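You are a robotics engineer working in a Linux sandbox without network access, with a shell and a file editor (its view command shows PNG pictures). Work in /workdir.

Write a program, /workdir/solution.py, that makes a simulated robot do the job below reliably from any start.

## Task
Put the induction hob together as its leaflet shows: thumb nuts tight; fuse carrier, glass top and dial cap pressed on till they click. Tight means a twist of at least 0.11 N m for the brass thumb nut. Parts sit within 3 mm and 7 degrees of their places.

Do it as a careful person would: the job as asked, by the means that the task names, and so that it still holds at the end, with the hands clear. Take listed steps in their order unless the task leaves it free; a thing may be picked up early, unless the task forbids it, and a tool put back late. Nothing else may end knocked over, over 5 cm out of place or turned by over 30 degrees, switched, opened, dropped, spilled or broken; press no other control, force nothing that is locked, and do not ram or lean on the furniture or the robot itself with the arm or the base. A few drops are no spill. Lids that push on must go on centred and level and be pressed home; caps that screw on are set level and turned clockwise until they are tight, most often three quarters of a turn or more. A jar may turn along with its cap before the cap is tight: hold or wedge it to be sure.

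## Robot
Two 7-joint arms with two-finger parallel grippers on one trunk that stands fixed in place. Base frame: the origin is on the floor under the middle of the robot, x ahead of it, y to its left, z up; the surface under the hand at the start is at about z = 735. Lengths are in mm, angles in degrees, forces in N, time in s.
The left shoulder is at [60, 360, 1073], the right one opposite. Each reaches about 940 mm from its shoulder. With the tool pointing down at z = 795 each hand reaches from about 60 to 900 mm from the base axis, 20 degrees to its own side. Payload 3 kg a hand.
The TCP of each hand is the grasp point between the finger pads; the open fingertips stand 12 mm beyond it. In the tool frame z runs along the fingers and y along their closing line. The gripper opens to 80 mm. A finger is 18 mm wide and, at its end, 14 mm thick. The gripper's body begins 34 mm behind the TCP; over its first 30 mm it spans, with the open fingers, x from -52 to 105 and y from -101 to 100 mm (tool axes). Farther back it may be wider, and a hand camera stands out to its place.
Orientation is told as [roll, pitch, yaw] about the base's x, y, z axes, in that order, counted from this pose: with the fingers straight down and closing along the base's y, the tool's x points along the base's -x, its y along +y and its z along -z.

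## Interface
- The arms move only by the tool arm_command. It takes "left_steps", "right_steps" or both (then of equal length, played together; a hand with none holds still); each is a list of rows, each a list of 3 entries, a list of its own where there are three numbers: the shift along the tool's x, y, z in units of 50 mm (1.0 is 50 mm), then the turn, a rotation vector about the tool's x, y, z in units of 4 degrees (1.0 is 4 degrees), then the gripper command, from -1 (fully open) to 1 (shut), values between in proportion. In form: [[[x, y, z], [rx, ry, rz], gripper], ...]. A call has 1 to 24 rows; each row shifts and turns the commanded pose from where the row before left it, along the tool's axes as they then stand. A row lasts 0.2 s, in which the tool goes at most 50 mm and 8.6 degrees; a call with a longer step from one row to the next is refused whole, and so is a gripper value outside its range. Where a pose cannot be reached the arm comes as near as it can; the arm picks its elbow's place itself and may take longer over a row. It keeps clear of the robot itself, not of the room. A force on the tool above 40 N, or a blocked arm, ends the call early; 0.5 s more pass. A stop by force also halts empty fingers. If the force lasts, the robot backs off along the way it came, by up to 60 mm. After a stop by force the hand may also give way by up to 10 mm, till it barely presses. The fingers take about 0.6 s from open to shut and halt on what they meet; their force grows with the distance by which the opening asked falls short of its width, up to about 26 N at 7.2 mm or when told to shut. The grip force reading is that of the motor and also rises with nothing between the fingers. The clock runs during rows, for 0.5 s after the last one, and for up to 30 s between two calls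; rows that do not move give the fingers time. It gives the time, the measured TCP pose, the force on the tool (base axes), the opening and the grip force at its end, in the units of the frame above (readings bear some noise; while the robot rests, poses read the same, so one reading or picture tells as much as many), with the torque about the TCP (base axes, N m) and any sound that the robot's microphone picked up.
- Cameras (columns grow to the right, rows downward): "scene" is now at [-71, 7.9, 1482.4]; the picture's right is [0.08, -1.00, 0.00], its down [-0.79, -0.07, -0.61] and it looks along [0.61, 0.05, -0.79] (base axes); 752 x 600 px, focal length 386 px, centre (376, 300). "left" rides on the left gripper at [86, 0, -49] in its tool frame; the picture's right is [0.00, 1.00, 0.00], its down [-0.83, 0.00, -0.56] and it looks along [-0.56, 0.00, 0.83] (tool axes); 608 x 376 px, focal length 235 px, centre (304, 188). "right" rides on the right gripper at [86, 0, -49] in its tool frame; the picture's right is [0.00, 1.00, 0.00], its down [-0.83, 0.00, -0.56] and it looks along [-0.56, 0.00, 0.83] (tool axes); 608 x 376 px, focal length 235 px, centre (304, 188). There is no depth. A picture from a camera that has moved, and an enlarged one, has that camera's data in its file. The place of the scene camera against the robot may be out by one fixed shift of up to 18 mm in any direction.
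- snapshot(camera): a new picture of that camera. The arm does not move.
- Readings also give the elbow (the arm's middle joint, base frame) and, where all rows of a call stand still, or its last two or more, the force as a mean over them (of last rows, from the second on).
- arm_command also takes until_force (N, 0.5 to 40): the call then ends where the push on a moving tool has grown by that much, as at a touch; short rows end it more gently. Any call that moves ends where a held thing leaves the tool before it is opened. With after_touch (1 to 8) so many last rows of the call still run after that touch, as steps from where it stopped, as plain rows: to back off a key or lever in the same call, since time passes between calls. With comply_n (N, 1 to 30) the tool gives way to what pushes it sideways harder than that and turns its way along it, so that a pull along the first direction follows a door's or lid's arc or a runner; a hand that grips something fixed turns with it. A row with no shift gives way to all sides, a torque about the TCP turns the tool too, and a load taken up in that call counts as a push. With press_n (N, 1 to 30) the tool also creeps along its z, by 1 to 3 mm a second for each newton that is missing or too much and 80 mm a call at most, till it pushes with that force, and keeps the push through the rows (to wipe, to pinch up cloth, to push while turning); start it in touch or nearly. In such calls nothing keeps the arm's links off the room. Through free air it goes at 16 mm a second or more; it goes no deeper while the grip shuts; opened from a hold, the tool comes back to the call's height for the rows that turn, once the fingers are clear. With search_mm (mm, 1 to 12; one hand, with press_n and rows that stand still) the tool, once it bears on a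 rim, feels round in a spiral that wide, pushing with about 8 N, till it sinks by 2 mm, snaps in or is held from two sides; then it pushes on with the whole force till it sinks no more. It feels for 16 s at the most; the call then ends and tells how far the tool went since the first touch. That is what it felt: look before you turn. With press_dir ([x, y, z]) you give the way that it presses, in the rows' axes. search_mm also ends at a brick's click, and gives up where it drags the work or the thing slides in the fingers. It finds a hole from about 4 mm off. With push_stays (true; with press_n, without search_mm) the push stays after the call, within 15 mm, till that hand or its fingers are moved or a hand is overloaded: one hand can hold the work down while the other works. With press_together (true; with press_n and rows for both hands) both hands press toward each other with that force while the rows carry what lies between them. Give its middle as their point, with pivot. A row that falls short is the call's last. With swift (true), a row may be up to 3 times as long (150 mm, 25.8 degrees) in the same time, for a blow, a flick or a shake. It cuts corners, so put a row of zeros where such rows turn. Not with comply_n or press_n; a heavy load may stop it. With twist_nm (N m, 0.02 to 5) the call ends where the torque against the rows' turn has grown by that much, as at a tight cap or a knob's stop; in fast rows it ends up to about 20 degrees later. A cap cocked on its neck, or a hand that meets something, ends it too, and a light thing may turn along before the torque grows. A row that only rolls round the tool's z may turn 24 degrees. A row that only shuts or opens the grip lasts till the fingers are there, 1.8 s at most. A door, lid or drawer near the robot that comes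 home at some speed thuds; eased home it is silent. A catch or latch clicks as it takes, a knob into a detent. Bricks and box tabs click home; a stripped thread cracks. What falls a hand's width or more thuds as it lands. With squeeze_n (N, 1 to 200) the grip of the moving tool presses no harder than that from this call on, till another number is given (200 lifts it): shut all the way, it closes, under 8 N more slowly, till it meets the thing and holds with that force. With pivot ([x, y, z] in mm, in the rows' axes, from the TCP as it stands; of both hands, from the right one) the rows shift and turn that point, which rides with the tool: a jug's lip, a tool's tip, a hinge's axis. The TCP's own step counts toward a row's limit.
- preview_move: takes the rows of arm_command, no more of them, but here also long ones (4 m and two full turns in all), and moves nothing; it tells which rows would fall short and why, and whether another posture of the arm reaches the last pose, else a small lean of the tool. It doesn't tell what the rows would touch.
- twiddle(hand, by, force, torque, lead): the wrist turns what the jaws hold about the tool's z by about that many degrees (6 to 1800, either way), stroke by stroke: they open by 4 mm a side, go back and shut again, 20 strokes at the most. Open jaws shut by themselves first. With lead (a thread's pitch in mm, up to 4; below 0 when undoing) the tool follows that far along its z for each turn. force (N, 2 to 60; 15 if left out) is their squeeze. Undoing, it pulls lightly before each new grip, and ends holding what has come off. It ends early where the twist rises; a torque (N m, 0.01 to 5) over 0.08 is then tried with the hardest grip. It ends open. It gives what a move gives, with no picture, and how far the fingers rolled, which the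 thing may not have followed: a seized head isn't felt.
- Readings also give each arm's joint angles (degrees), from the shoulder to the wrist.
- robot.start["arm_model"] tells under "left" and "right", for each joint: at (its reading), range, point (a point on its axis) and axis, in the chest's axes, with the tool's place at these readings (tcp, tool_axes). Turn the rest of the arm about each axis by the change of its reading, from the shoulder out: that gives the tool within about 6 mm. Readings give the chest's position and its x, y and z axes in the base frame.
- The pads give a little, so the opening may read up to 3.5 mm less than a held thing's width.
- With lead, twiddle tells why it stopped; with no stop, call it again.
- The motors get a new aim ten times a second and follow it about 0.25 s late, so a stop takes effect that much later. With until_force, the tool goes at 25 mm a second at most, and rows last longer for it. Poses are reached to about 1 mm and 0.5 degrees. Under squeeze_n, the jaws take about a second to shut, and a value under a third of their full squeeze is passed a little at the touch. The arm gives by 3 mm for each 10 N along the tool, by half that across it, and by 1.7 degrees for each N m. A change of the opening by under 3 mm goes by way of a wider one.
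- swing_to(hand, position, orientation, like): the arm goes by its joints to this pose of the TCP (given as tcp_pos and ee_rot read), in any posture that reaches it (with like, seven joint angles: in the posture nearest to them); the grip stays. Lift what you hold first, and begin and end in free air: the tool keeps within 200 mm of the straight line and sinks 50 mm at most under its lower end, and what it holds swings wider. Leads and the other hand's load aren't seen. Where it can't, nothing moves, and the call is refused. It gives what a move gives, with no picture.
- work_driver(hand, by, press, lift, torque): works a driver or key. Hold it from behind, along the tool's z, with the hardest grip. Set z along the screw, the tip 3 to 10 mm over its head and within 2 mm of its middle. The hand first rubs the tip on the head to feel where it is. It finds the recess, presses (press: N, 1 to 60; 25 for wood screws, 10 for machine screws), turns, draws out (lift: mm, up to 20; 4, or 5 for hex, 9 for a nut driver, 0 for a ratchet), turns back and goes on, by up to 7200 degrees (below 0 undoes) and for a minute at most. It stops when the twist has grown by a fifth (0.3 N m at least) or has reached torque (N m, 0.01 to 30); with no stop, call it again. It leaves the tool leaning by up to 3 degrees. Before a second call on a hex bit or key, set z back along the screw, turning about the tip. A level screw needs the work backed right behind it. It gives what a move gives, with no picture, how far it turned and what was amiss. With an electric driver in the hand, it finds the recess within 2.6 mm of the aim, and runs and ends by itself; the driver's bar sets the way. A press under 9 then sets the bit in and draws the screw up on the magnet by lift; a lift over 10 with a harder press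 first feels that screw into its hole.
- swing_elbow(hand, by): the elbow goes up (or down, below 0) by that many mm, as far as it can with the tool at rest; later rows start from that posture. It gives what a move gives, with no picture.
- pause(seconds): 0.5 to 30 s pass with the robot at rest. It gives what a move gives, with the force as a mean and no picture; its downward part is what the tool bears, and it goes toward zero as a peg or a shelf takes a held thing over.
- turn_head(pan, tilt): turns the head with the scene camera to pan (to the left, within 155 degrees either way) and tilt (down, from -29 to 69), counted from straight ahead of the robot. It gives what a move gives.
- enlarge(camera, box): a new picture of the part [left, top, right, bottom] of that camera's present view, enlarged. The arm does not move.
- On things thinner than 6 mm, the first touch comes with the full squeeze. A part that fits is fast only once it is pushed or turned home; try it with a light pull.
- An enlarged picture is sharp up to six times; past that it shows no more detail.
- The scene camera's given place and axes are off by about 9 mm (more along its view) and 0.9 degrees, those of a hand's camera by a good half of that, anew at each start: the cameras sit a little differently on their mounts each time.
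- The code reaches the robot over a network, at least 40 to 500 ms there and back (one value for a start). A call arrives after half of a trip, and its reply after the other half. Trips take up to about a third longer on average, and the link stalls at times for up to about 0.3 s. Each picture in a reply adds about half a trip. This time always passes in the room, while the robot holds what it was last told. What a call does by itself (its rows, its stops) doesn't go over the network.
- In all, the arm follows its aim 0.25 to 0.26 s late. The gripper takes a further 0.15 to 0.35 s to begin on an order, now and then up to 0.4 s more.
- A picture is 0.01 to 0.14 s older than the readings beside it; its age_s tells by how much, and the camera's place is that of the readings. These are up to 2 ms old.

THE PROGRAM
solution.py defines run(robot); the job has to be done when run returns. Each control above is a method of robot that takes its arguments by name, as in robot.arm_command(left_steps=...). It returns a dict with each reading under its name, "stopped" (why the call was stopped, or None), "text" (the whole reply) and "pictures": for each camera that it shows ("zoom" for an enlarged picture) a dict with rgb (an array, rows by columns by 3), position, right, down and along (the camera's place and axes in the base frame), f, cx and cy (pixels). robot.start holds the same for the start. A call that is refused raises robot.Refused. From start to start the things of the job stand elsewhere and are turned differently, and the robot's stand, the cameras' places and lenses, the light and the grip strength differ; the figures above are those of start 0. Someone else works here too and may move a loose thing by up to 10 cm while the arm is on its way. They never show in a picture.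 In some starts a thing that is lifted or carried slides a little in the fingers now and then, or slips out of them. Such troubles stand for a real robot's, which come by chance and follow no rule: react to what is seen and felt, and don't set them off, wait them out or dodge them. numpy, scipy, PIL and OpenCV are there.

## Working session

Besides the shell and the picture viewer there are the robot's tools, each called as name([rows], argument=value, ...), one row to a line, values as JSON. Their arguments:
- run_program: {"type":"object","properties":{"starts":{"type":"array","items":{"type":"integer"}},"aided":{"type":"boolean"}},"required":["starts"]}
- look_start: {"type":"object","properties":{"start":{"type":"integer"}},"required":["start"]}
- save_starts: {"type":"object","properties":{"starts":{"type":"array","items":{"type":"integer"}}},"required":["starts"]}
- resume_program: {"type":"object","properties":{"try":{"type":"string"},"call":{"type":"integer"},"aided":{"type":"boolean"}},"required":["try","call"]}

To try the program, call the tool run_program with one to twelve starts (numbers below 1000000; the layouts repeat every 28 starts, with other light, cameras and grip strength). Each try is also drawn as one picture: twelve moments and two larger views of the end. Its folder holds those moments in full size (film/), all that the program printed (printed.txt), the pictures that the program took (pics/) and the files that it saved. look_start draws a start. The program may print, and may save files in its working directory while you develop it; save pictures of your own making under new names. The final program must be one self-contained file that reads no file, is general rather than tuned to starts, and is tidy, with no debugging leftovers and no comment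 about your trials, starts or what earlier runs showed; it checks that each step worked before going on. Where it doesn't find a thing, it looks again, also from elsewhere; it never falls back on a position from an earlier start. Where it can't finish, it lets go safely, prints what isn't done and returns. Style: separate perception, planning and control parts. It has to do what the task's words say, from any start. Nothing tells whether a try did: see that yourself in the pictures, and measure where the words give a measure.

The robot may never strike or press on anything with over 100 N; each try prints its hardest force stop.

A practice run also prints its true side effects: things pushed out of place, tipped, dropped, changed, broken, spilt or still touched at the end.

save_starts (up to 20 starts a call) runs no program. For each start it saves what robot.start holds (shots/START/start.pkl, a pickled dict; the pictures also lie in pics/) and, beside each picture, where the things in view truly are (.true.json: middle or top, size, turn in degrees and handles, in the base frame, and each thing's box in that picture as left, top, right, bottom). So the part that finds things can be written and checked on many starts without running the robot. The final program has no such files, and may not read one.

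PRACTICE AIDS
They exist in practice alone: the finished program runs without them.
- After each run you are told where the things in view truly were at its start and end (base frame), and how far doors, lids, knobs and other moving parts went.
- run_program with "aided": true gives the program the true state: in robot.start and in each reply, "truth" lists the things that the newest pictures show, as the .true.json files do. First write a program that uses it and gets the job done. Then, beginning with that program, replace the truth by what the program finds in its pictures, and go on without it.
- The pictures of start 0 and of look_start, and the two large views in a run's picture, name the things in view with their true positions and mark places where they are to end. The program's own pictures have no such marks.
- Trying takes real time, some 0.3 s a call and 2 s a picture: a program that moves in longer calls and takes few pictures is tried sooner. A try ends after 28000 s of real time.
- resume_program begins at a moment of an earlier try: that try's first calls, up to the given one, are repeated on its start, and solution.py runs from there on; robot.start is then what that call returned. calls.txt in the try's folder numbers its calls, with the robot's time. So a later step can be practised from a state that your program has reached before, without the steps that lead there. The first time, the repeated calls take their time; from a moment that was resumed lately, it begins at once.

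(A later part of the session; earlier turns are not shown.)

```bash
cd /workdir && cat src/k_hand.py src/l_look.py
```

```text
# ======================================================================================
# Control: one hand's moves, grips and pictures
# ======================================================================================

class Trouble(Exception):
    """A step did not go as planned."""


class Lost(Trouble):
    """A thing is not where it was thought to be; it is to be looked for near a pose."""

    def __init__(self, body, near=None):
        super().__init__(f"the {body.kind} is not where it was")
        self.body, self.near = body, apply(body.pose if near is None else near, body.shape.centre)


class Link:
    """Passes calls to the robot, and keeps its newest readings and the sounds that it heard."""

    def __init__(self, robot):
        self.robot, self.readings, self.sounds = robot, robot.start, []

    def call(self, name, **arguments):
        try:
            reply = getattr(self.robot, name)(**arguments)
        except self.robot.Refused as refusal:
            raise Trouble(f"{name} was refused: {refusal}") from refusal
        if "left_tcp_pos" in reply:
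            self.readings = reply
        self.sounds += [line for line in reply["text"].splitlines() if line.startswith("heard")]
        return reply

    def clicked(self):
        return any("click" in sound or "snap" in sound for sound in self.sounds)


def fell_short(reply):
    return "out of reach" in reply["text"]


class Hand:
    def __init__(self, link, side):
        self.link, self.side = link, side
        start = link.robot.start
        self.reach = Reach(side, start["arm_model"][side], start["chest position"])
        self.mount, self.bias = Mount(), np.zeros(3)
        self.asked = 80.0
        self.load = self.grip = self.hold = None  # the body held, the grip on it, and its pose in the tool's frame

    def reading(self, name):
        return np.array(self.link.readings[f"{self.side}_{name}"], float)

    @property
    def tool(self):
        """The tool's pose, in the same terms as the poses of this hand's camera."""
        rotation = Rotation.from_euler("xyz", self.reading("ee_rot"), degrees=True).as_matrix()
        return pose_of(self.reading("tcp_pos") - self.bias, rotation @ TOOL_DOWN)

    @property
    def opening(self):
        return float(self.reading("gripper_width"))

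    def spans(self, width):
        """Whether the shut fingers have something of that width between them."""
        return max(0.6, width - 4.5) < self.opening < width + 3

    def row(self, shift=(0, 0, 0), rotvec=(0, 0, 0)):
        return [[float(v) / 50 for v in shift], [float(np.degrees(v)) / 4 for v in rotvec], 1 - self.asked / 40]

    def rows(self, path, step=48.0, count=1):
        """Rows that lead from the present pose through the path; count is the least number for each leg."""
        rows, last = [], self.tool
        for goal in path:
            pieces = max(distance(last, goal) / step, angle_between(last, goal) / min(8.4, step / 2))
            pieces, start = max(count, int(np.ceil(pieces))), last
            for share in np.arange(1, pieces + 1) / pieces:
                pose = blend(start, goal, share)
                change = inverse(last) @ pose
                rows.append(self.row(change[:3, 3], to_rotvec(change[:3, :3])))
                last = pose
        return rows

    def play(self, rows, **options):
        """Plays the rows, up to the first call that ends early, and gives the last reply."""
        for first in range(0, len(rows), 24):
            reply = self.link.call("arm_command", **{f"{self.side}_steps": rows[first:first + 24]}, **options)
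            self.check_load()
            if reply["stopped"] or fell_short(reply):
                break
        return reply

    def check_load(self):
        if self.load and self.opening < max(0.6, self.grip.handle.width / 4):
            body, self.load = self.load, None
            raise Lost(body, self.tool @ self.hold)

    def move(self, *path, step=48.0):
        """Moves through free air."""
        reply = self.play(self.rows(path, step))
        if reply["stopped"]:
            raise Trouble(f"the {self.side} hand was stopped on its way")
        if fell_short(reply) and distance(self.tool, path[-1]) > 2:
            self.reach.barred.append(path[-1])
            raise Trouble(f"the {self.side} arm does not reach its goal")

    def feel(self, goal, step, force):
        """Moves till it meets that force; whether it did."""
        reply = self.play(self.rows([goal], step), until_force=force)
        if fell_short(reply) and distance(self.tool, goal) > 2:
            self.reach.barred.append(goal)
            raise Trouble(f"the {self.side} arm does not reach its goal")
        return bool(reply["stopped"])

    def push(self, force, **options):
        """Presses straight down with that force."""
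        down = self.tool[:3, :3].T @ -UP
        return self.play([self.row()] * 6, press_n=force, press_dir=down.tolist(), **options)

    def jaws(self, opening, **options):
        self.asked = float(np.clip(opening, 0, 80))
        self.play([self.row()], **options)

    def descend(self, goal, fine=0.3):
        """Comes down on the goal in steps, each of which corrects the last, and ends in line with it."""
        for height in (9, 3, 1.2, 0.5, 0):
            aim = raised(goal, height)
            if self.tool[2, 3] > aim[2, 3] or height == 0:
                here = raised(self.tool, aim[2, 3] - self.tool[2, 3])
                self.move(blend(here, aim, 0.7 if distance(here, aim) < 1 else 1.0), step=20)
                if height < 2 and np.linalg.norm((self.tool - goal)[:2, 3]) < fine and angle_between(self.tool, goal) < fine:
                    return

    def rise(self, height, step=48.0):
        """Goes straight up, as far as the arm can."""
        self.play(self.rows([raised(self.tool, height)], step))

    def travel(self, goal, relief, points=None, level=False):
        """Goes to the goal over everything in between; points are those of the load, in the tool's frame."""
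        own = [hand_points(round(opening))[::2] for opening in (self.opening, self.asked)]
        points = np.vstack(own if points is None else [*own, points])
        route = plan_route(self.reach, self.tool, self.reading("joint angles"), goal, points, relief, level)
        if route is None or (level and not route[2]):
            self.reach.barred.append(goal)
            raise Trouble(f"the {self.side} hand finds no way to its goal")
        path, posture, smooth = route
        step, over = 30.0 if self.load else 48.0, path[max(0, len(path) - 2)]
        if self.play(self.rows(path[:-1] or path if smooth else path[:1], step))["stopped"]:
            raise Trouble(f"the {self.side} hand was stopped on its way")
        if distance(self.tool, over) > 12 or angle_between(self.tool, over) > 4:
            self.reach.barred.append(goal)
            if level:
                raise Trouble(f"the {self.side} arm can't keep its load level")
            self.swing(over, posture, relief)
            self.reach.barred.pop()
        if distance(self.tool, goal) > 4 or angle_between(self.tool, goal) > 2:
            self.move(goal, step=step)

    def swing(self, goal, posture, relief):
        """Goes by the joints, high above the table, where rows can't follow."""
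        high = relief.table.z + 370
        over = raised(goal, max(0.0, high - goal[2, 3]))
        self.rise(max(0.0, high - self.tool[2, 3]))
        angles = Rotation.from_matrix(over[:3, :3] @ TOOL_DOWN).as_euler("xyz", degrees=True)
        self.link.call("swing_to", hand=self.side, position=(over[:3, 3] + self.bias).tolist(), orientation=angles.tolist(),
                       like=(self.reach.solve(over) or posture).joints.tolist())
        self.check_load()

    def picture(self, data):
        picture = Picture(data, self.mount)
        picture.screens = [Body("hand", picture.stated @ inverse(CAMERA_IN_TOOL), hand_shape(round(self.opening)))]
        return picture

    def snapshot(self):
        picture = self.picture(self.link.call("snapshot", camera=self.side)["pictures"][self.side])
        self.bias = self.bias + 0.6 * (self.tool - picture.screens[0].pose)[:3, 3]
        return picture

    def enlarge(self, whole, points, most=5.0):
        """An enlarged picture of the part of the whole view that holds the points."""
        size = np.array(whole.rgb.shape[1::-1])
        pixels = np.clip(whole.project(points), 0, size)
        extent = np.ceil(size * np.clip(((np.ptp(pixels, axis=0) + 4) / size).max(), 1 / most, 1))
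        corner = np.clip(np.round((pixels.min(0) + pixels.max(0) - extent) / 2), 0, size - extent)
        box_ = [int(v) for v in (*corner, *(corner + extent))]
        return self.picture(self.link.call("enlarge", camera=self.side, box=box_)["pictures"]["zoom"])

    def pictures(self, points, margin=8.0):
        """The whole view and, if the points take up little of it, an enlarged picture of them."""
        whole = self.snapshot()
        points = np.vstack([points + margin * heading(angle) for angle in range(0, 360, 90)])
        extent = np.ptp(np.clip(whole.project(points), 0, whole.rgb.shape[1::-1]), axis=0)
        small = 0 < (extent / whole.rgb.shape[1::-1]).max() < 0.7
        return [whole, self.enlarge(whole, points)] if small else [whole]


# ======================================================================================
# Control: looking with the hands' cameras
# ======================================================================================

class Crew:
    """The two hands and what they know. One hand works at a time, while the other waits aside."""
    TABLE_HEIGHT, TALLEST = 735.0, 280.0

    def __init__(self, robot):
        self.link = Link(robot)
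        self.hands = [Hand(self.link, side) for side in ("left", "right")]
        self.reaches = [hand.reach for hand in self.hands]
        self.scene = Scene(find_table([Picture(robot.start["pictures"]["scene"], Mount())], self.TABLE_HEIGHT))
        self.scene.bodies += [Body("column", pose_of(reach.shoulder - 360 * UP)) for reach in self.reaches]
        self.surveyed = False
        self._relief = None, None

    def relief(self, *without):
        bodies = self.scene.without(*without, *(hand.load for hand in self.hands if hand.load))
        state = [self.surveyed, self.scene.table, *(np.round(b.pose[:3] * (100, 100, 100, 2)).tobytes() for b in bodies)]
        if state != self._relief[0]:
            self._relief = state, Relief(self.scene.table, bodies, 0 if self.surveyed else self.TALLEST)
        return self._relief[1]

    def park(self, hand):
        sign = hand.reach.sign
        aside = hand.reach.from_polar((550, -12 * sign, self.TABLE_HEIGHT + 600, 0, 0, 33 * sign))
        if distance(hand.tool, aside) > 40:
            hand.asked = 80.0
            hand.travel(aside, self.relief())
            if abs(hand.reading("joint angles")[2]) > 80:
                with contextlib.suppress(Trouble):
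                    hand.swing(aside, hand.reach.solve(aside), self.relief())

    def use(self, reach):
        """The hand of that arm, once the other one is out of its way."""
        for hand in self.hands:
            if hand.reach is not reach:
                self.park(hand)
        return self.hands[self.reaches.index(reach)]

    def view(self, point, far, hands=None, **options):
        """Brings the hand that can do it best to look at a point; None if neither can."""
        for _ in range(3):
            plans = [(plan_view(hand.reach, point, far, self.relief(), hand.tool, **options), hand) for hand in hands or self.hands]
            plans = [(plan.cost + hand.reach.span(point) / 400, plan.tool, hand) for plan, hand in plans if plan]
            if not plans:
                break
            _, tool, hand = min(plans, key=lambda plan: plan[0])
            self.use(hand.reach).asked = 80.0
            try:
                hand.travel(tool, self.relief())
                return hand
            except Trouble:
                hand.reach.barred.append(tool)
        return None


class Finder:
    """Looks for the things that are missing or have been moved."""

    def __init__(self, crew):
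        self.crew, self.scene = crew, crew.scene

    def overview(self, **options):
        """Pictures of the whole table from high above."""
        crew, points, pictures = self.crew, [], []
        for point in self.scene.table.grid(330):
            reach = min(crew.reaches, key=lambda arm: arm.span(point))
            point = point - max(0.0, reach.span(point) - 800) * unit((point - reach.shoulder) * (1, 1, 0))
            if all(np.linalg.norm(point - other) > 130 for _, other in points):
                points.append((crew.reaches.index(reach), point))
        for side, point in sorted(points, key=lambda item: (item[0], item[1][0])):
            hand = crew.view(point, 400, [crew.hands[side]], **options)
            if hand:
                pictures.append(hand.snapshot())
        return pictures

    def search(self, pictures):
        """Adds the missing parts that the pictures show, with a close look at the small and the doubtful ones."""
        scene = self.scene
        evidences = [Evidence(picture, scene.table) for picture in pictures]
        merits = recognise(scene.missing(), evidences, scene.bodies, scene.floor, least=0.2)
        sure = [body for body in merits if merits[body] > 0.55 and body.shape.radius > 38]
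        scene.bodies += sure
        spots = [body.centre for body in merits if body not in sure]
        spots += [apply(body.pose, (x, 0, 16)) for body in scene.bodies if body.kind == "rack" for x in (0, -55, 55)]
        inspected = []
        for spot in (spots + odd_spots(evidences, scene.table, scene.bodies))[:22]:
            if scene.missing() and not scene.explains(spot) and all(np.linalg.norm(spot - other) > 25 for other in inspected):
                inspected.append(spot)
                scene.bodies += self.inspect(spot, scene.missing(), scene.bodies)

    def inspect(self, spot, kinds, known, far=190, about=60, sought=None, again=True):
        """The things of these kinds that a close look at a spot shows; one at the picture's edge gets a look of its own.

        A thing that is sought after it was lost may lie in any way.
        """
        hand = self.crew.view(spot, far)
        if hand is None:
            return []
        picture, floor = hand.pictures(spot[None], about)[-1], functools.partial(self.scene.floor, body=sought)
        ways = tumbles if sought and sought.shape.radius < 80 else attitudes
        found = recognise(kinds, [Evidence(picture, self.scene.table)], known, floor, ways, 0.35)
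        whole = [body for body in found if picture.shows(body.cloud).mean() > (0.9 if again else 0.6)]
        for body in found:
            if again and body not in whole:
                others = self.inspect(body.centre, [body.kind], known + whole, far, about, sought, False)
                whole += [other for other in others if np.linalg.norm(other.centre - body.centre) < body.shape.radius + 10]
        return whole

    def confirm(self, body, pictures):
        """Fits a thing at rest anew, before it is touched."""
        scene = self.scene
        if not scene.refit(body, pictures, scene.belief(body), (6, 3, 1.5, 0.7, 0.4), 0.58, scene.variants(body)):
            raise Lost(body)

    def follow(self, carrier, pictures):
        """Fits the base, or the glass on it, anew; it may have been nudged."""
        scene = self.scene
        if not scene.refit(carrier, pictures, Belief((5, 5, 1.5, 0.2, 0.2, 3)), least=0.55):
            starts = [shifted(carrier.pose, 12 * heading(angle)) for angle in range(0, 360, 90)]
            if not scene.refit(carrier, pictures, Belief((15, 15, 0.3, 0.05, 0.05, 8)), (10, 5, 2.5, 1.2, 0.5), starts=starts):
                raise Lost(scene.first("base"))

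    def find_again(self, body, near):
        """Looks for a thing, with all that rides on it, in ever wider circles."""
        scene, kind = self.scene, body.kind
        scene.parents.pop(body, None)
        known, large = scene.without(body), body.shape.radius > 100
        if len(scene.family(body)) > 1:
            kind, SHAPES["assembly"] = "assembly", scene.whole(body)

        def looks():
            middle = np.array([*near[:2], scene.floor(near, body) + 10])
            yield middle, 340 if large else 240, 200
            yield from ((middle + 85 * heading(a), 300 if large else 210, 110) for a in (45, 135, 225, 315))
            evidences = [Evidence(picture, scene.table) for picture in self.overview()]
            likely = recognise([kind], evidences, known, functools.partial(scene.floor, body=body), least=0.2)
            spots = [other.centre for other in likely] + odd_spots(evidences, scene.table, known)
            yield from ((spot, 190 + body.shape.radius, 60 + body.shape.radius) for spot in spots[:10])

        for spot, far, about in looks():
            found = self.inspect(spot, [kind], known, far, about, body)
            if found:
                return scene.move(body, found[0].pose)
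        raise Trouble(f"the {body.kind} is not to be found")


class Survey:
    """Finds the table and everything on it, and calibrates the hands' cameras on the way."""

    def __init__(self, crew):
        self.crew, self.pictures = crew, []

    def run(self):
        crew, scene = self.crew, self.crew.scene
        for hand in crew.hands:
            picture = hand.snapshot()
            calibrate_on_fingers(hand.enlarge(picture, picture.screens[0].cloud))
        self.pictures = Finder(crew).overview(lowest=scene.table.z + crew.TALLEST + 45)
        scene.table = find_table(self.pictures, scene.table.z, scene.table)
        evidences = [Evidence(picture, scene.table) for picture in self.pictures]
        for kind, height in (("glass", SHAPES["rest"].high[2]), ("base", 0)):
            found = recognise([kind], evidences, scene.bodies, lambda _: scene.table.z + height, least=0.15)
            if not found:
                raise Trouble(f"the {kind} is not to be seen")
            scene.bodies += found
        for evidence in evidences:
            evidence.explain(scene.bodies)
        leaflet = find_leaflet(evidences, scene.table)
        if leaflet:
            fit({leaflet: LYING}, self.pictures, scene.bodies, (6, 3, 1.5))
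            scene.bodies.append(leaflet)
        crew.surveyed = True
        self.calibrate()
        scene.bodies.append(Body("rest", raised(scene.first("glass").pose, -SHAPES["rest"].high[2])))
        scene.bodies += recognise(["coil", "main board", "key board", "rack"], evidences, scene.bodies, scene.floor)
        Finder(crew).search(self.pictures[:len(evidences)])

    def calibrate(self):
        """Each hand looks at the glass from several sides; that fixes its camera's mount and the table's height."""
        crew, scene = self.crew, self.crew.scene
        glass, base = scene.first("glass"), scene.first("base")
        for hand in crew.hands:
            for facing, far, along, slant in ((90, 290, 0, 14), (0, 200, 60, 0), (0, 270, 0, 42), (-90, 290, -60, 28), (-150, 220, 0, 0)):
                if crew.view(apply(glass.pose, (along, 0, 30)), far, [hand], facing=-hand.reach.sign * facing, slant=slant):
                    self.pictures.append(hand.snapshot())
        calibrate_on_glass(glass, base, self.pictures, scene.bodies, [hand.mount for hand in crew.hands])
        scene.table.pose[2, 3] = glass.pose[2, 3] - SHAPES["rest"].high[2]
```

```bash
cd /workdir && cat src/c_parts.py src/n_pair.py src/e_scene.py
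```

```text
@dataclass(frozen=True)
class Handle:
    """Where a thing can be gripped: the middle, the heights of the fingertips and of its top, and its width."""
    x: float
    y: float
    tips: float
    top: float
    width: float
    closing: float = None  # bearing of the closing line; None where it is round
    short: float = 0.0  # how far above its seat the thing has to be let go


HANDLES = {
    "base": [Handle(*(np.array([45, -35]) + 46.7 * heading(a)[:2]), 8.2, 19, 2.6, a) for a in (142, 132, 152, 122, 162)],
    "guide": [Handle(0, 7, 10, 27, 4, 90), Handle(0, 7, 10, 27, 72, 0), Handle(0, 7, 16, 27, 4, 90)],
    "rotor": [Handle(0, 0, 9.3, 16, 30)],
    "bracket": [Handle(0, 0, 2, 12, 34, 90), Handle(0, 0, 5.2, 12, 34)],
    "main board": [Handle(-13, -13.75, 10.5, 23.2, 17.5, 90)],
    "fuse": [Handle(0, 0, 9, 19, 30, 0), Handle(0, 0, 9, 19, 12, 90), Handle(0, 0, 14.4, 19, 30, 0)],
    "sink": [Handle(0, 0, 21, 27, 34, 90, 4.5), Handle(0, 0, 12, 27, 56, 0), Handle(0, 0, 12, 27, 34, 90)],
    "grille": [Handle(0, 0, 8, 24, 3.8, 0), Handle(0, 0, 15, 24, 3.8, 0)],
    "inlet": [Handle(0, 0, 5, 20, 23, 90), Handle(0, -6, 5, 20, 33.2, 0), Handle(0, 0, 14.4, 20, 23, 90),
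              Handle(0, -3.5, 14.4, 20, 33.2, 0)],
    "coil": [Handle(0, 0, 9.3, 17, 34)],
    "sensor": [Handle(0, 0, 10, 16.6, 22)],
    "nut": [Handle(0, 0, 6.2, 12, 18)],
    "key board": [Handle(0, -8, 3.5, 13, 16, 0)],
    "display": [Handle(0, 0, 8, 18, 19.6, 0), Handle(0, 0, 14.4, 18, 37.6, 90, 3.5), Handle(0, 0, 14.4, 18, 19.6, 0)],
    "glass": [Handle(0, 0, 30.5, 30.5, 0)],
    "cap": [Handle(0, 0, 4, 16.2, 32.4)]}


@dataclass(frozen=True, eq=False)
class Seat:
    """A part's place on its parent."""
    kind: str
    parent: str
    pose: np.ndarray
    entry: float  # the height above that place at which the two first meet
    fastening: str = None  # "click" or "thread"

    @property
    def lean(self):
        """How far the tool may lean while it puts the part on."""
        return {"thread": 0, "click": 19}.get(self.fastening, 28)

    def poses(self, parent_pose):
        """All the poses in which the part sits right."""
        period = SYMMETRY.get(self.kind, 360)
        angles = (0,) if period == 360 else (0, 180) if period == 180 else range(0, 360, 30)
        return [parent_pose @ self.pose @ flat_pose(0, 0, 0, angle) for angle in angles]

    def nearest(self, parent_pose, pose):
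        """Of the poses in which the part sits right, the one nearest to the given pose."""
        place, period = parent_pose @ self.pose, SYMMETRY.get(self.kind, 360)
        yaw = yaw_of(inverse(place) @ pose)
        return place @ flat_pose(0, 0, 0, yaw if period < 90 else yaw - wrap(yaw, period))


LEAFLET = [Seat("guide", "base", pose_of((-68, 8, 7)), 9.5),
           Seat("rotor", "base", pose_of((45, -35, 8.5)), 13.5),
           Seat("bracket", "base", pose_of((45, -35, 25.5)), 8),
           Seat("main board", "base", pose_of((-50, 63, 12)), 7.3),
           Seat("fuse", "main board", pose_of((-40, 22, 2)), 7, "click"),
           Seat("sink", "main board", pose_of((36, -12, -4)), 6),
           Seat("grille", "base", pose_of((-144.5, -55, 11.5)), 32.5),
           Seat("inlet", "base", pose_of((70, 100.1, 16)), 28),
           Seat("coil", "base", pose_of((*COIL_AT, 38)), 14),
           Seat("sensor", "coil", pose_of((0, 0, 8)), 9),
           *(Seat("nut", "base", pose_of((*stud, 42)), 10, "thread") for stud in STUDS),
           Seat("key board", "base", pose_of((121, 0, 44)), 8),
           Seat("display", "key board", pose_of((0, 30, -3.8)), 5.8),
           Seat("glass", "base", pose_of((0, 0, 37.3)), 16, "click"),
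           Seat("cap", "shaft", pose_of((0, 0, 1.2)), 9.5, "click")]
SHAFT_ON_GLASS = pose_of((121, -42, 30.5))
THREAD_PITCH, TIGHT = 0.7, 0.11


def attitudes(kind):
    """The ways in which a part may stand; those on a row of pegs may also lean to either side."""
    axis, angle = {"sink": ("x", 20), "display": ("y", 31)}.get(kind, (None, 0))
    return [np.eye(3)] + ([turn(axis, angle)] if axis else [])


def attitude_of(up):
    """The least rotation that makes this direction of a thing point up."""
    axis = np.cross(up, UP)
    return from_rotvec((unit(axis) if axis.any() else heading(0)) * np.arctan2(np.linalg.norm(axis), up[2]))


def twins(kind, up):
    """The directions of a part that look like this one when they point up."""
    return [up, up * (-1, -1, 1)] if kind in SYMMETRY else [up]


@functools.lru_cache(maxsize=None)
def balanced(kind):
    """The corners of a part, counted from the middle of its bulk."""
    shape = SHAPES[kind]
    grid = np.stack(np.meshgrid(*map(spaced, shape.low, shape.high, [1.5] * 3)), -1).reshape(-1, 3)
    return np.vstack([solid.corners for solid in shape.bulk]) - grid[shape.gap(grid) < 0.4].mean(0)


def steadiness(kind, up, way):
    """How far a part at rest may be leant that way, and still fall back."""
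    heights = balanced(kind) @ unit(up)
    foot = balanced(kind)[heights < heights.min() + 0.3]
    return float(np.degrees(np.arctan2((foot @ way).max(), -heights.min())))


@functools.lru_cache(maxsize=None)
def tumbles(kind):
    """All attitudes in which a part can come to rest after a fall; round ones lie with their x axis level."""
    found = attitudes(kind)
    for plane in ConvexHull(balanced(kind)).equations:
        up = -plane[:3].round(3)
        if min(steadiness(kind, up, heading(angle) @ attitude_of(up)) for angle in range(0, 360, 15)) > 5:
            if SYMMETRY.get(kind, 360) < 90:
                up = np.array([0, np.hypot(*up[:2]), up[2]])
            same = twins(kind, up) + (twins(kind, -up) if kind in ("nut", "grille") else [])
            if all(other[2] @ twin < 0.97 for other in found for twin in same):
                found.append(attitude_of(up))
    return found


def resting_ups(kind):
    """Each direction of a part that can point up while it lies at rest."""
    return sorted({tuple(twin.round(2)) for attitude in tumbles(kind) for twin in twins(kind, attitude[2])})


def nearest_up(kind, pose):
    return max(resting_ups(kind), key=lambda up: pose[2, :3] @ up)


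def tipped(pose):
    return tilt_of(pose) > 40


def lookalikes(kind):
    """The changes of pose after which a part looks much the same."""
    if kind == "sink":
        return [pose_of((pitch, 0, 0)) for pitch in (-7.7, 7.7)]
    return [flat_pose(0, 0, 0, 180)] if kind in ("inlet", "guide") else []


class Pair:
    """Both hands, carrying the glass or the base between them by two of its corners."""
    SQUEEZES = {"glass": 22.0, "base": 28.0}
    GIVE = 0.15  # mm for each newton

    def __init__(self, crew, finder):
        self.crew, self.scene, self.finder = crew, crew.scene, finder
        self.hands, self.link = crew.hands, crew.link
        self.body = self.grips = None

    @property
    def squeeze(self):
        left, right = self.hands
        line = unit((right.tool[:3, 3] - left.tool[:3, 3]) * (1, 1, 0))
        return float((right.reading("force") - left.reading("force")) @ line / 2)

    @property
    def push(self):
        """The downward push of both hands together; below zero while they bear a weight."""
        return float(sum(hand.reading("force")[2] for hand in self.hands))

    def move(self, goals, step=25.0, count=1, **options):
        count = max(count, *(len(hand.rows([goal], step)) for hand, goal in zip(self.hands, goals)))
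        rows = {f"{hand.side}_steps": hand.rows([goal], step, count) for hand, goal in zip(self.hands, goals)}
        return self.link.call("arm_command", **rows, **options)

    @staticmethod
    def spread(tools, by):
        line = unit((tools[1][:3, 3] - tools[0][:3, 3]) * (1, 1, 0))
        return shifted(tools[0], -by * line), shifted(tools[1], by * line)

    def pictures(self):
        return [hand.snapshot() for hand in self.hands]

    def take(self, body, goal):
        """Straddles two corners of a thing, so that it can be carried to the goal, and presses them together."""
        crew, self.body = self.crew, body
        plan = plan_cradles(crew.reaches, body.kind, [body.pose, goal], crew.relief(body))
        if plan is None:
            raise Trouble(f"the hands can't hold the {body.kind} on its way")
        for hand in self.hands:
            crew.park(hand)
        for hand, tool in zip(self.hands, self.spread([body.pose @ grip for grip in plan[1]], 6)):
            hand.asked = CRADLE_OPENING
            hand.travel(raised(tool, 70), crew.relief())
        self.finder.confirm(body, self.pictures())
        wide = self.spread([body.pose @ grip for grip in plan[1]], 6)
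        self.move([raised(tool, 32) for tool in wide])
        if self.move(wide, step=4, until_force=8)["stopped"]:
            raise Trouble(f"the fingers met something beside the {body.kind}")
        self.move([hand.tool for hand in self.hands], count=9, press_n=self.SQUEEZES[body.kind], press_together=True)
        self.grips = [inverse(body.pose) @ hand.tool for hand in self.hands]
        if self.squeeze < self.SQUEEZES[body.kind] / 2:
            raise Trouble(f"the hands did not close on the {body.kind}")

    def carry(self, pose, step=20.0):
        """Carries the load in a straight line, leg by leg; the gap between the hands is trimmed to keep the squeeze."""
        body, start = self.body, self.body.pose
        legs = int(max(distance(start, pose) / 40, angle_between(start, pose) / 8)) + 1
        for leg in range(1, legs + 1):
            self.scene.move(body, blend(start, pose, leg / legs))
            goals = [body.pose @ grip for grip in self.grips]
            gap = distance(*(hand.tool for hand in self.hands)) + 2 * self.GIVE * (self.squeeze - self.SQUEEZES[body.kind])
            reply = self.move(self.spread(goals, (gap - distance(*goals)) / 2), step)
            if self.squeeze < 5:
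                raise Lost(body)
            if reply["stopped"] or fell_short(reply):
                raise Trouble(f"the hands were stopped with the {body.kind}")

    def see_load(self, pictures):
        """Finds how the load sits between the hands."""
        if self.scene.refit(self.body, pictures, Belief((3, 3, 2, 1.5, 1.5, 1)), (4, 2, 1, 0.5)):
            self.grips = [inverse(self.body.pose) @ hand.tool for hand in self.hands]

    def bring(self, goal):
        """Lifts the load over what is in its way and holds it above the goal."""
        body, relief = self.body, self.crew.relief(self.body)
        under = np.vstack([body.shape.skin * (1, 1, 0)] + [apply(grip, hand_points(CRADLE_OPENING)[::3]) for grip in self.grips])
        way = [blend(body.pose, goal, share) for share in np.linspace(0, 1, 12)]
        height = max(pose[2, 3] - relief.headroom(apply(pose, under), 6) for pose in way) + 12
        height = max(height, body.pose[2, 3] + 12, goal[2, 3] + 12)
        self.carry(raised(body.pose, 10), 4)
        self.see_load(self.pictures())
        self.carry(raised(body.pose, height - body.pose[2, 3]), 10)
        self.carry(raised(goal, height - goal[2, 3]))

    def lower(self, goal, begin, force):
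        """Lowers the load from that height over the goal till the hands push with that force, or it clicks."""
        self.link.sounds.clear()
        for height in np.arange(begin, -8, -1.5):
            self.carry(raised(goal, height), 3)
            if self.push > force or self.link.clicked():
                return

    def release(self):
        if self.grips:
            self.grips = None
            self.move(self.spread([hand.tool for hand in self.hands], 10), step=4)
        self.move([raised(hand.tool, 70) for hand in self.hands])

    def lay(self, body, goal):
        """Takes the glass or the base to another place."""
        self.take(body, goal)
        self.bring(goal)
        self.carry(raised(goal, 12), 10)
        self.see_load(self.pictures())
        self.lower(goal, 3, -2)
        self.release()
        self.scene.move(body, goal)
        self.finder.confirm(body, self.pictures())

    def put_on(self, body, seat):
        """Puts the glass on the base and presses it home."""
        base = self.scene.first(seat.parent)
        self.take(body, seat.nearest(base.pose, body.pose))
        self.bring(base.pose @ seat.pose)
        for height in (seat.entry + 8, seat.entry + 2):
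            self.carry(raised(base.pose @ seat.pose, height), 8)
            pictures = self.pictures()
            self.see_load(pictures)
            if not self.scene.refit(base, pictures, Belief((3, 3, 0.5, 0.1, 0.1, 1.5))):
                raise Lost(base)
        self.lower(base.pose @ seat.pose, seat.entry, 22)
        self.release()
        self.scene.refit(body, self.pictures(), Belief((2, 2, 4, 1.5, 1.5, 1)), (5, 2.5, 1, 0.5))


class Scene:
    """What is known of the table and the things on it."""

    def __init__(self, table):
        self.table, self.bodies = table, []
        self.parents = {}  # for each part that has been put on: the thing that it rides on

    def first(self, kind):
        return next((body for body in self.bodies if body.kind == kind), None)

    def loose(self, *kinds):
        """The parts that have not been put on yet; of all kinds if none is given."""
        kinds = kinds or [seat.kind for seat in LEAFLET if seat.kind != "glass"]
        return [body for body in self.bodies if body.kind in kinds and body not in self.parents]

    def missing(self):
        """The kinds of the parts that have not been found."""
        kinds = ["base"] + [seat.kind for seat in LEAFLET]
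        for body in self.bodies:
            if body.kind in kinds:
                kinds.remove(body.kind)
        return kinds

    def family(self, body):
        """A body and all that rides on it."""
        children = [child for child, parent in self.parents.items() if parent is body]
        return [body] + [member for child in children for member in self.family(child)]

    def without(self, *bodies):
        gone = [member for body in bodies for member in self.family(body)]
        return [body for body in self.bodies if body not in gone]

    def move(self, body, pose):
        change = pose @ inverse(body.pose)
        for member in self.family(body):
            member.pose = squared(change @ member.pose)

    def floor(self, point, body=None):
        """The height at which a thing, or the given one, would stand at this point; pegs sink into the rack."""
        decks = {"rack": 3, "glass": 30.5, "base": 7, "main board": 2, "coil": 8, "key board": 2}
        heights, rest = [self.table.z], self.first("rest")
        if body and body.kind == "glass":
            return self.table.z + rest.shape.high[2] * (point is None or np.linalg.norm((point - rest.centre)[:2]) < 125)
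        for other in self.without(body) if point is not None else ():
            deck = other.shape.bulk[0]
            if other.kind in decks and deck.gap(np.array([*apply(inverse(other.pose), point)[:2], deck.pose[2, 3]])) < 0:
                heights.append(other.pose[2, 3] + decks[other.kind])
        return max(heights)

    def whole(self, body):
        """One shape for a body and all that rides on it."""
        return Shape([replace(solid, pose=inverse(body.pose) @ member.pose @ solid.pose)
                      for member in self.family(body) for solid in member.shape.solids], body.shape.step)

    def settle(self, body, floor):
        """Lets a thing that has been released fall into the nearest attitude in which it can rest."""
        up = unit(nearest_up(body.kind, body.pose)) if tipped(body.pose) else UP
        attitude = attitude_of(body.pose[:3, :3] @ up) @ body.pose[:3, :3]
        self.move(body, resting(body.kind, attitude, np.array([*body.centre[:2], floor]), 0))

    def variants(self, body):
        """The other poses in which a thing at rest would look much the same."""
        poses = [body.pose @ change for change in lookalikes(body.kind)]
        if len(attitudes(body.kind)) > 1 and not tipped(body.pose):
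            spot = np.array([*body.centre[:2], self.floor(body.centre, body)])
            poses += [resting(body.kind, attitude, spot, yaw_of(body.pose) + half) for attitude in attitudes(body.kind)
                      for half in ((0, 180) if attitude[2, 2] < 1 else (0,))]
        return poses

    def explains(self, point):
        """Whether a known thing is at this point; things may stand in the rack, though."""
        return any(body.shape.gap(apply(inverse(body.pose), point)) < 5 for body in self.bodies if body.kind != "rack")

    def belief(self, body, shift=20.0, turned=20.0):
        """How far a thing at rest may be from where it is thought to be."""
        tippy = len(attitudes(body.kind)) > 1 or tilt_of(body.pose) > 1
        height = 3.0 if tippy or body.pose[2, 3] > self.table.z + 1 else 0.3
        return Belief((shift, shift, height, *[4.0 if tippy else 0.1] * 2, turned))

    def trial(self, body, pose, pictures, belief, reaches=(3, 1.5, 0.7, 0.4)):
        """Fits a body, starting from a pose: the share of its edges that are borne out, and the pose found."""
        trial = Body(body.kind, pose)
        result = fit({trial: belief}, pictures, [other for other in self.bodies if other is not body], reaches)[trial]
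        return result.borne if result.seen > 0.04 else 0.0, trial.pose

    def refit(self, body, pictures, belief, reaches=(3, 1.5, 0.7, 0.4), least=0.42, starts=()):
        """Fits a body anew, also from other starts; it and its riders take the best pose if that is borne out."""
        borne, pose = self.trial(body, body.pose, pictures, belief, reaches)
        for start in starts:
            other = self.trial(body, start, pictures, belief, reaches)
            borne, pose = other if other[0] > borne + 0.02 else (borne, pose)
        if borne > least:
            self.move(body, pose)
        return borne > least
```

```bash
cd /workdir && cat src/d_vision.py src/c_models.py
```

```text
# ======================================================================================
# Perception: pictures, and the fitting of shapes to their edges
# ======================================================================================

@dataclass(eq=False)
class Body:
    """A thing at a pose."""
    kind: str
    pose: np.ndarray
    shape: Shape = None

    def __post_init__(self):
        self.shape = self.shape or SHAPES[self.kind]

    @property
    def centre(self):
        return apply(self.pose, self.shape.centre)

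    @property
    def cloud(self):
        return apply(self.pose, self.shape.cloud)

    def hides(self, points, eye):
        back = inverse(self.pose)
        way, start = eye - points, self.centre - points
        share = np.clip((start * way).sum(1) / (way * way).sum(1), 0, 1)
        near = np.linalg.norm(start - share[:, None] * way, axis=1) < self.shape.radius
        hidden = np.zeros(len(points), bool)
        if near.any():
            hidden[near] = self.shape.hides(apply(back, points[near]), apply(back, eye))
        return hidden


@dataclass(eq=False)
class Mount:
    """How a camera really sits, against the place that its pictures state, and the table's colour as it sees it."""
    offset: np.ndarray = field(default_factory=lambda: np.eye(4))
    table: np.ndarray = None


class Picture:
    def __init__(self, data, mount, screens=()):
        """Screens are bodies that move with the camera and hide things from it: the fingers."""
        self.rgb = np.ascontiguousarray(data["rgb"])
        axes = Rotation.from_matrix(np.array([data["right"], data["down"], data["along"]]).T).as_matrix()
        self.stated = pose_of(data["position"], axes)
        self.focal, self.middle = data["f"], np.array([data["cx"], data["cy"]]) - 0.5
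        self.mount, self.screens = mount, list(screens)
        self._slopes = None

    @property
    def pose(self):
        return self.stated @ self.mount.offset

    @property
    def eye(self):
        return self.pose[:3, 3]

    def project(self, points):
        local = apply(inverse(self.pose), points)
        return self.middle + self.focal * local[..., :2] / np.maximum(local[..., 2:], 1.0)

    def on_plane(self, pixels, z):
        flat = (np.asarray(pixels, float) - self.middle) / self.focal
        rays = np.concatenate([flat, np.ones_like(flat[..., :1])], -1) @ self.pose[:3, :3].T
        return self.eye + rays * ((z - self.eye[2]) / np.minimum(rays[..., 2:], -1e-3))

    def holds(self, pixels, margin=2):
        size = np.array(self.rgb.shape[1::-1])
        return np.all((pixels > margin) & (pixels < size - 1 - margin), axis=-1)

    def shows(self, points, others=()):
        seen = self.holds(self.project(points))
        for body in itertools.chain(self.screens, others):
            seen[seen] = ~body.hides(points[seen], self.eye)
        return seen

    @property
    def slopes(self):
        """Colour gradients along columns and rows, with the shadows lifted."""
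        if self._slopes is None:
            smooth = cv2.GaussianBlur(np.sqrt(self.rgb.astype(np.float32) + 12) * 16, (0, 0), 0.8)
            self._slopes = [cv2.Scharr(smooth, cv2.CV_32F, dx, 1 - dx, scale=1 / 32) for dx in (1, 0)]
        return self._slopes


def sample(image, pixels, fill=0):
    pixels = pixels.astype(np.float32)
    return cv2.remap(image, pixels[..., 0], pixels[..., 1], cv2.INTER_LINEAR, borderValue=fill)


class EdgeMatch:
    """The visible edge points of a body in one picture, each with the picture's edges across it."""

    def __init__(self, body, picture, others, reach):
        self.body, self.picture = body, picture
        local, tangent, weight, owner = body.shape.outline(apply(inverse(body.pose), picture.eye))
        points = apply(body.pose, local)
        pixels = picture.project(points)
        along = picture.project(apply(body.pose, local + 0.1 * tangent)) - pixels
        self.whole = weight.sum()
        depth = apply(inverse(picture.pose), points)[:, 2]
        scale = np.maximum(depth, 1.0) / picture.focal
        slant = np.linalg.norm(along, axis=1) * scale / 0.1
        seen = picture.shows(points, [b for b in others if b is not body]) & (slant > 0.25)
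        self.local, self.pixels, self.scale, self.owner = local[seen], pixels[seen], scale[seen], owner[seen]
        self.weight = weight[seen] * np.minimum(slant[seen], 1.0)
        self.tangent = unit(along[seen])
        self.normal = self.tangent[:, ::-1] * (1, -1)
        self.offsets, self.strength = self._find(reach) if seen.any() else (np.zeros((0, 1)), np.zeros((0, 1)))

    def _find(self, reach):
        span = int(np.ceil(reach / np.median(self.scale))) + 3
        steps = np.arange(-span, span + 1.0)
        grid = self.pixels[:, None] + steps[:, None] * self.normal[:, None]
        gx, gy = (sum(sample(image, grid + t * self.tangent[:, None]) for t in (-1.5, 0, 1.5)) / 3
                  for image in self.picture.slopes)
        across, along = (np.sqrt(((gx * way[:, :1, None] + gy * way[:, 1:, None]) ** 2).mean(2))
                         for way in (self.normal, self.tangent))
        before, here, after = across[:, :-2], across[:, 1:-1], across[:, 2:]
        peak = (here >= before) & (here > after) & (here > 0.9) & (along[:, 1:-1] < 0.55 * here)
        fine = 0.5 * (before - after) / np.minimum(before - 2 * here + after, -1e-6)
        return steps[1:-1] + np.where(peak, fine, 0), np.where(peak, here / (here + 4.0), 0)

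    def misses(self, reach):
        """For each point: how far the likeliest edge is off (mm), and how much that counts."""
        moved = ((self.picture.project(apply(self.body.pose, self.local)) - self.pixels) * self.normal).sum(1)
        miss = (self.offsets - moved[:, None]) * self.scale[:, None]
        width = np.maximum(0.6 * reach, 0.9 * self.scale)[:, None]
        liking = self.strength * np.exp(-0.5 * (miss / width) ** 2)
        rows, best = np.arange(len(miss)), liking.argmax(1)
        return miss[rows, best], liking[rows, best]

    def jacobians(self):
        """Change of the misses with a small shift and turn of the body, and of the camera."""
        camera = self.picture.pose
        world = apply(self.body.pose, self.local)
        seen = apply(inverse(camera), world)
        by_seen = np.c_[self.normal, -(self.normal * seen[:, :2]).sum(1) / seen[:, 2]]
        by_world = by_seen @ camera[:3, :3].T
        return (np.c_[by_world, np.cross(world - self.body.pose[:3, 3], by_world)],
                -np.c_[by_seen, np.cross(seen, by_seen)])


@dataclass
class Belief:
    """What is known of a pose before the fit: its spread (mm, degrees) along and about given axes."""
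    spread: tuple
    axes: np.ndarray = field(default_factory=lambda: np.eye(3))

    @property
    def root(self):
        spread = np.array(self.spread, float) * np.repeat([1, np.pi / 180], 3)
        return np.kron(np.eye(2), self.axes.T) / spread[:, None]


LYING = Belief((20, 20, 0.05, 0.03, 0.03, 20))
LOOSE = Belief((20, 20, 3, 3, 3, 20))
FIXED = Belief((0.01,) * 6)
MOUNTED = Belief((5, 5, 8, 0.6, 0.6, 0.6))


@dataclass
class Support:
    """How much of a body's outline is in view, and the share of that which the pictures bear out."""
    seen: float
    borne: float


def fit(beliefs, pictures, others=(), reaches=(2.0, 1.0, 0.5, 0.35), mounts=(), mounted=MOUNTED):
    """Moves the bodies (and the given camera mounts) till their edges lie on those of the pictures."""
    bodies = list(beliefs)
    slot = {item: slice(6 * k, 6 * k + 6) for k, item in enumerate([*bodies, *mounts])}
    first = {body: body.pose for body in bodies}
    others = [*bodies, *(b for b in others if b not in beliefs)]
    for reach in reaches:
        matches = [EdgeMatch(b, p, others, 1.5 * reach) for b in bodies for p in pictures]
        for _ in range(4):
            normal, pull = np.zeros((6 * len(slot),) * 2), np.zeros(6 * len(slot))
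            for match in matches:
                miss, liking = match.misses(reach)
                rows = np.zeros((len(miss), len(pull)))
                rows[:, slot[match.body]], by_camera = match.jacobians()
                if match.picture.mount in slot:
                    rows[:, slot[match.picture.mount]] = by_camera
                weight = liking * match.weight / (0.3 ** 2 + match.scale ** 2)
                normal += rows.T @ (rows * weight[:, None])
                pull += rows.T @ (weight * miss)
            for item, at in slot.items():
                now, then, root = ((item.pose, first[item], beliefs[item].root) if item in beliefs
                                   else (item.offset, np.eye(4), mounted.root))
                strayed = np.r_[now[:3, 3] - then[:3, 3], to_rotvec(now[:3, :3] @ then[:3, :3].T)]
                normal[at, at] += root.T @ root
                pull[at] -= root.T @ root @ strayed
                if item in beliefs and SYMMETRY.get(item.kind) == 0:
                    normal[at, at][3:, 3:] += 1e8 * np.outer(now[:3, 2], now[:3, 2])
            step = np.linalg.solve(normal, pull)
            for item, at in slot.items():
                shift, rotation = step[at][:3], from_rotvec(step[at][3:])
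                if item in beliefs:
                    item.pose = pose_of(item.pose[:3, 3] + shift, rotation @ item.pose[:3, :3])
                else:
                    item.offset = item.offset @ pose_of(shift, rotation)
    return {body: support([m for m in matches if m.body is body]) for body in bodies}


def support(matches):
    borne = sum((m.weight * (m.misses(0.7)[1] > 0.14)).sum() for m in matches)
    seen = sum(m.weight.sum() for m in matches)
    return Support(seen / max(sum(m.whole for m in matches), 1e-6), borne / max(seen, 1e-6))


def calibrate_on_fingers(picture):
    """A first estimate of a hand camera's mount, from where it sees the hand's own fingers."""
    fingers, picture.screens = picture.screens, []
    tried = []
    for start in itertools.product((-4, 4), (-4, 4), (-11, 0, 11)):
        picture.mount.offset = pose_of(start)
        result = fit({fingers[0]: FIXED}, [picture], reaches=(5, 2.5, 1), mounts=[picture.mount],
                     mounted=Belief((5, 5, 8, 0.02, 0.02, 0.1)))
        tried.append((result[fingers[0]].borne, picture.mount.offset))
    picture.mount.offset, picture.screens = max(tried, key=lambda item: item[0])[1], fingers


def calibrate_on_glass(glass, base, pictures, others, mounts):
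    """Fits the mounts together with the glass and the base, beginning with the ring, which can't be mistaken.

    Their heights stay as stated unless the pictures clearly say otherwise.
    """
    ring, stated = Body("ring", glass.pose), [glass.pose[2, 3], base.pose[2, 3]]
    fit({ring: Belief((20, 20, 0.02, 0.01, 0.01, 0.01))}, pictures, [], (24, 12, 6, 3), mounts)
    glass.pose = ring.pose
    fit(dict.fromkeys((glass, base), Belief((20, 20, 3, 0.1, 0.1, 5))), pictures, others, (8, 4, 2, 0.8), mounts)
    if abs(glass.pose[2, 3] - stated[0]) < 3:
        for body, z in zip((glass, base), stated):
            body.pose = flat_pose(*body.pose[:2, 3], z, yaw_of(body.pose))
        fit(dict.fromkeys((glass, base), Belief((5, 5, 0.005, 0.01, 0.01, 2))), pictures, others, (2, 1, 0.8), mounts)

COIL_AT = np.array([-28.0, 0.0])
EARS = (25.0, 180.0, -70.0)
STUDS = [COIL_AT + 92 * heading(angle)[:2] for angle in EARS]


def base_solids():
    wall = dict(tone="dark", bevel=0.8)
    solids = [box(-146, 146, -108, 108, 4, 7, **wall),
              box(-146, 146, -108, -105, 7, 44, **wall), box(143, 146, -105, 105, 7, 44, **wall),
              box(-146, 56.8, 105, 108, 7, 44, **wall), box(83.2, 146, 105, 108, 7, 44, **wall),
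              box(56.8, 83.2, 105, 108, 7, 16, **wall),
              box(-146, -143, -105, -90.2, 7, 44, **wall), box(-146, -143, -19.8, 105, 7, 44, **wall),
              box(-146, -143, -90.2, -19.8, 7, 11.5, **wall),
              rod(0, 0, 60, 0, 4, "dark"), rod(45, -35, 1.2, 8.5, 22, "metal"), rod(45, -35, 6, 7, 8.5, "dark"),
              disc(45, -35, 48, 19, "dark"), disc(45, -35, 45.4, 19, "dark")]
    for x, y in STUDS:
        solids += [rod(x, y, 6.2, 7, 38, "dark"), rod(x, y, 2, 38, 52, "white", 1.0)]
    for y in (-72, 60):
        solids += [box(108, 134, y - 5, y + 5, 7, 44, "dark"), rod(121, y, 2.1, 44, 52, "white", 1.5)]
    for x in (-11, 101):
        solids += [box(x - 5, x + 5, -44, -26, 7, 25.5, "dark"), rod(x, -35, 2.1, 25.5, 33.5, "white", 1.5)]
    for x in (-44, -92):
        solids.append(rod(x, 6, 2.1, 7, 16.5, "white", 1.5))
    for x, y, pin in ((-119, 35, True), (19, 91, True), (19, 35, False), (-119, 91, False)):
        solids += [rod(x, y, 4.5, 7, 12, "dark")] + [rod(x, y, 2.1, 12, 19.3, "white", 1.5)] * pin
    return solids


def rotor_solids():
    solids = [rod(0, 0, 15, 0, 16, "grey"), disc(0, 0, 2.3, 16)]
    for k, side in itertools.product(range(7), (1, -1)):
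        frame = pose_of((0, 0, 4.5), turn("z", k * 360 / 7) @ turn("x", 25) @ turn("z", 11 * side))
        solids.append(box(14, 42.5, -7 * side, 1.4 * side, -0.5, 0.5, "grey", 0, frame))
    return solids


def bracket_solids():
    return [box(-63, 63, -10, 10, 0, 4, "dark"), rod(0, 0, 17, 0, 12, "dark", 1.2), disc(0, 0, 13, 12.2, "white"),
            disc(-56, 0, 2.5, 4), disc(56, 0, 2.5, 4)]


def guide_solids():
    return [box(-36, 36, -9, 9, 0, 3, "white"), box(-36, 36, 5, 9, 3, 27, "white"),
            disc(-24, -2, 2.5, 3), disc(24, -2, 2.5, 3)]


def main_board_solids():
    return [box(-75, 75, -35, 35, 0, 2, "yellow", 0), box(-32.5, 1, -22.5, -5, 2, 23.2, "dark", 1.2),
            box(17.2, 51, 15.7, 28.2, 2, 19.5, "dark", 1.2), box(-61.7, -43.5, -20, -4, 2, 16, "wood", 1.0),
            rod(-38, -28, 4, 2, 13, "dark"), rod(-3.6, 19.6, 11.5, 2, 9.2, "copper", 4),
            box(-58.5, -21.5, 12.4, 15.5, 2, 9, "white"), box(-58.5, -21.5, 28.5, 31.6, 2, 9, "white"),
            box(-58.5, -55.5, 15.5, 28.5, 2, 9, "white"), box(-24.5, -21.5, 15.5, 28.5, 2, 9, "white"),
            disc(69, 28, 3.1, 2), disc(-69, -28, 3.1, 2), disc(16, -12, 2.4, 2), disc(56, -12, 2.4, 2)]


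def fuse_solids():
    return [box(-15, 15, -6, 6, 0, 19, "red", 0.8), patch(-10, 10, -2, 2, 19.2, "white")]


def sink_solids():
    solids = [box(-28, 28, -17, 17, 6, 11, "metal"), rod(-20, 0, 1.8, 0, 6, "metal"), rod(20, 0, 1.8, 0, 6, "metal")]
    return solids + [box(x - 1.15, x + 1.15, -17, 17, 11, 27, "metal") for x in np.linspace(-26.9, 26.9, 8)]


def grille_solids():
    return [box(-1.9, 1.9, -34.6, 34.6, 0, 24, "grey")] + [
        box(1.9 * sx, 6 * sx, 30 * sy, 40 * sy, 0, 24, "grey", 0.8) for sx in (1, -1) for sy in (1, -1)]


def inlet_solids():
    return [box(-16.6, 16.6, -11.5, 4.5, 0, 20, "grey", 0.8), box(-12.7, 12.7, 4.5, 8.3, 0, 20, "grey"),
            box(-16.6, 16.6, 8.3, 11.5, 0, 20, "grey", 0.8),
            box(-7.4, -6.6, -8.2, -3.2, 20, 21.5, "brass", 0), box(6.6, 7.4, -8.2, -3.2, 20, 21.5, "brass", 0)]


def coil_solids():
    solids = [rod(0, 0, 78, 0, 8, "dark", 0.5), disc(0, 0, 74.8, 8, "copper"),
              rod(0, 0, 17, 8, 17, "dark"), disc(0, 0, 7.5, 17)]
    for angle in EARS:
        solids += [box(76, 101, -8, 8, 0, 4, "dark", frame=flat_pose(0, 0, 0, angle)),
                   disc(*92 * heading(angle)[:2], 2.4, 4)]
    return solids + [box(17, 75, -6.3, 6.3, 8, 8.3, "dark", 0, flat_pose(0, 0, 0, 60 * k)) for k in range(6)]


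def sensor_solids():
    return [rod(0, 0, 11, 9, 16.6, "white"), rod(0, 0, 7, 0, 9, "white"), disc(0, 0, 7, 16.9, "metal")]


def nut_solids():
    return [rod(0, 0, 9, 0, 12, "brass"), disc(0, 0, 2.3, 12)]


def key_board_solids():
    return [box(-17, 17, -85, 85, 0, 2, "green", 0), box(-8, 8, -18, 2, 2, 13, "white", 0.8),
            box(-8, 8, -50, -34, 2, 13, "metal"), rod(0, -42, 3, 13, 34.5, "metal", 1.5),
            disc(0, 60, 3, 2), disc(0, -72, 3, 2), disc(0, 44, 1.7, 2), disc(0, 16, 1.7, 2)]


def display_solids():
    return [box(-9.8, 9.8, -18.8, 18.8, 5.8, 18, "white", 0.3), patch(-9.5, 9.5, -18.5, 18.5, 18, "red"),
            rod(0, -14, 1.2, 0, 5.8, "metal"), rod(0, 14, 1.2, 0, 5.8, "metal")]


def glass_solids():
    return [box(-156.2, 156.2, -118.1, 118.1, 0, 30.5, "grey", 0.5), patch(-143, 143, -105, 105, 30.5, "glass"),
            disc(121, -42, 4.7, 30.5), patch(110, 132, 10.5, 48.7, 30.5, "red"), disc(-28, 0, 82.6, 30.5, "glass")]


def shaft_solids():
    """As much of the dial's shaft as stands out of the glass."""
    return [rod(0, 0, 3, 0, 10.7, "metal", 1.5)]


def cap_solids():
    return [rod(0, 0, 16.2, 0, 14.6, "metal", 0.3), rod(0, 0, 14.5, 14.6, 16.2, "metal")]


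def rack_solids():
    return [box(-95, 95, -25, 25, 0, 10, "wood", 0.6), disc(54.5, 0, 7.5, 10), disc(-1, -14, 1.8, 10), disc(-1, 14, 1.8, 10)]


def rest_solids():
    return [box(x - 10, x + 10, -122, 122, 0, 28, "wood") for x in (-80, 80)] + [box(-70, 70, -14, 14, 0, 9, "wood")]


def leaflet_solids():
    """The leaning sheet and its foot; x runs along the lower edge and y to the back."""
    return [box(-210, 210, -1, 1, 0, 298, "print", 0, pose_of((0, -95.5, 0), turn("x", -28))),
            box(-210, 210, -90, 96.5, 0, 2, "white", 0)]


def column_solids():
    """The robot's arm up to its shoulder."""
    return [rod(0, 0, 100, 0, 420, "white")]


def ring_solids():
    """The ring printed on the glass: an edge with no other near it."""
    return [rod(-28, 0, 82.6, 30.1, 30.5, "glass")]


def gripper_solids(opening):
    """The hand in its tool frame: body, cable box, camera and its arm, then the two fingers."""
    solids = [box(-21, 21, -102, 102, -112, -35, "white"), box(-53, -21, -17, 17, -82, -43, "dark"),
              box(-17, 17, -20, 20, -31, 0, "dark", frame=pose_of((86, 0, -54), turn("y", -34))),
              box(20, 85, -8, 8, -100, -68, "dark")]
    for side in (1, -1):
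        inner = side * opening / 2
        slant = pose_of((0, inner + side * 10.5, -6.5), turn("x", side * 31))
        solids += [box(-9, 9, inner, inner + side * 14, -6.5, 11.7, "dark"),
                   box(-10, 10, -4, 4, -22, 0, "white", frame=slant),
                   box(-10.5, 10.5, inner + side * 10, inner + side * 27, -35, -23, "white")]
    return solids


SHAPES = {name: Shape(build(), step) for name, build, step in (
    ("base", base_solids, 3.0), ("rotor", rotor_solids, 2.0), ("bracket", bracket_solids, 2.0),
    ("guide", guide_solids, 1.6), ("main board", main_board_solids, 2.0), ("fuse", fuse_solids, 1.0),
    ("sink", sink_solids, 2.0), ("grille", grille_solids, 1.5), ("inlet", inlet_solids, 1.0),
    ("coil", coil_solids, 3.0), ("sensor", sensor_solids, 1.0), ("nut", nut_solids, 0.8),
    ("key board", key_board_solids, 2.0), ("display", display_solids, 1.2), ("glass", glass_solids, 4.0),
    ("shaft", shaft_solids, 0.6), ("cap", cap_solids, 1.2), ("rack", rack_solids, 3.0),
    ("rest", rest_solids, 4.0), ("leaflet", leaflet_solids, 8.0), ("column", column_solids, 30.0),
    ("ring", ring_solids, 4.0))}

# The least turn about its upright axis that leaves a thing as it was; 0 for round things.
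SYMMETRY = {"rotor": 360 / 7, "bracket": 180, "fuse": 180, "sink": 180, "grille": 180, "display": 180, "rest": 180,
            "sensor": 0, "nut": 0, "shaft": 0, "cap": 0}


@functools.lru_cache(maxsize=None)
def hand_shape(opening):
    return Shape(gripper_solids(opening)[4:], 2.0)


@functools.lru_cache(maxsize=None)
def hand_points(opening):
    """Points over the hand: dense on the fingers, sparse on the rest."""
    clouds = [np.vstack([solid.corners, solid.edges(step)[0], solid.skin(step)[0]])
              for solid in gripper_solids(opening) for step in [3.0 if solid.half.max() < 15 else 7.0]]
    points = np.vstack(clouds)
    return points[points[:, 2] > -100]
```

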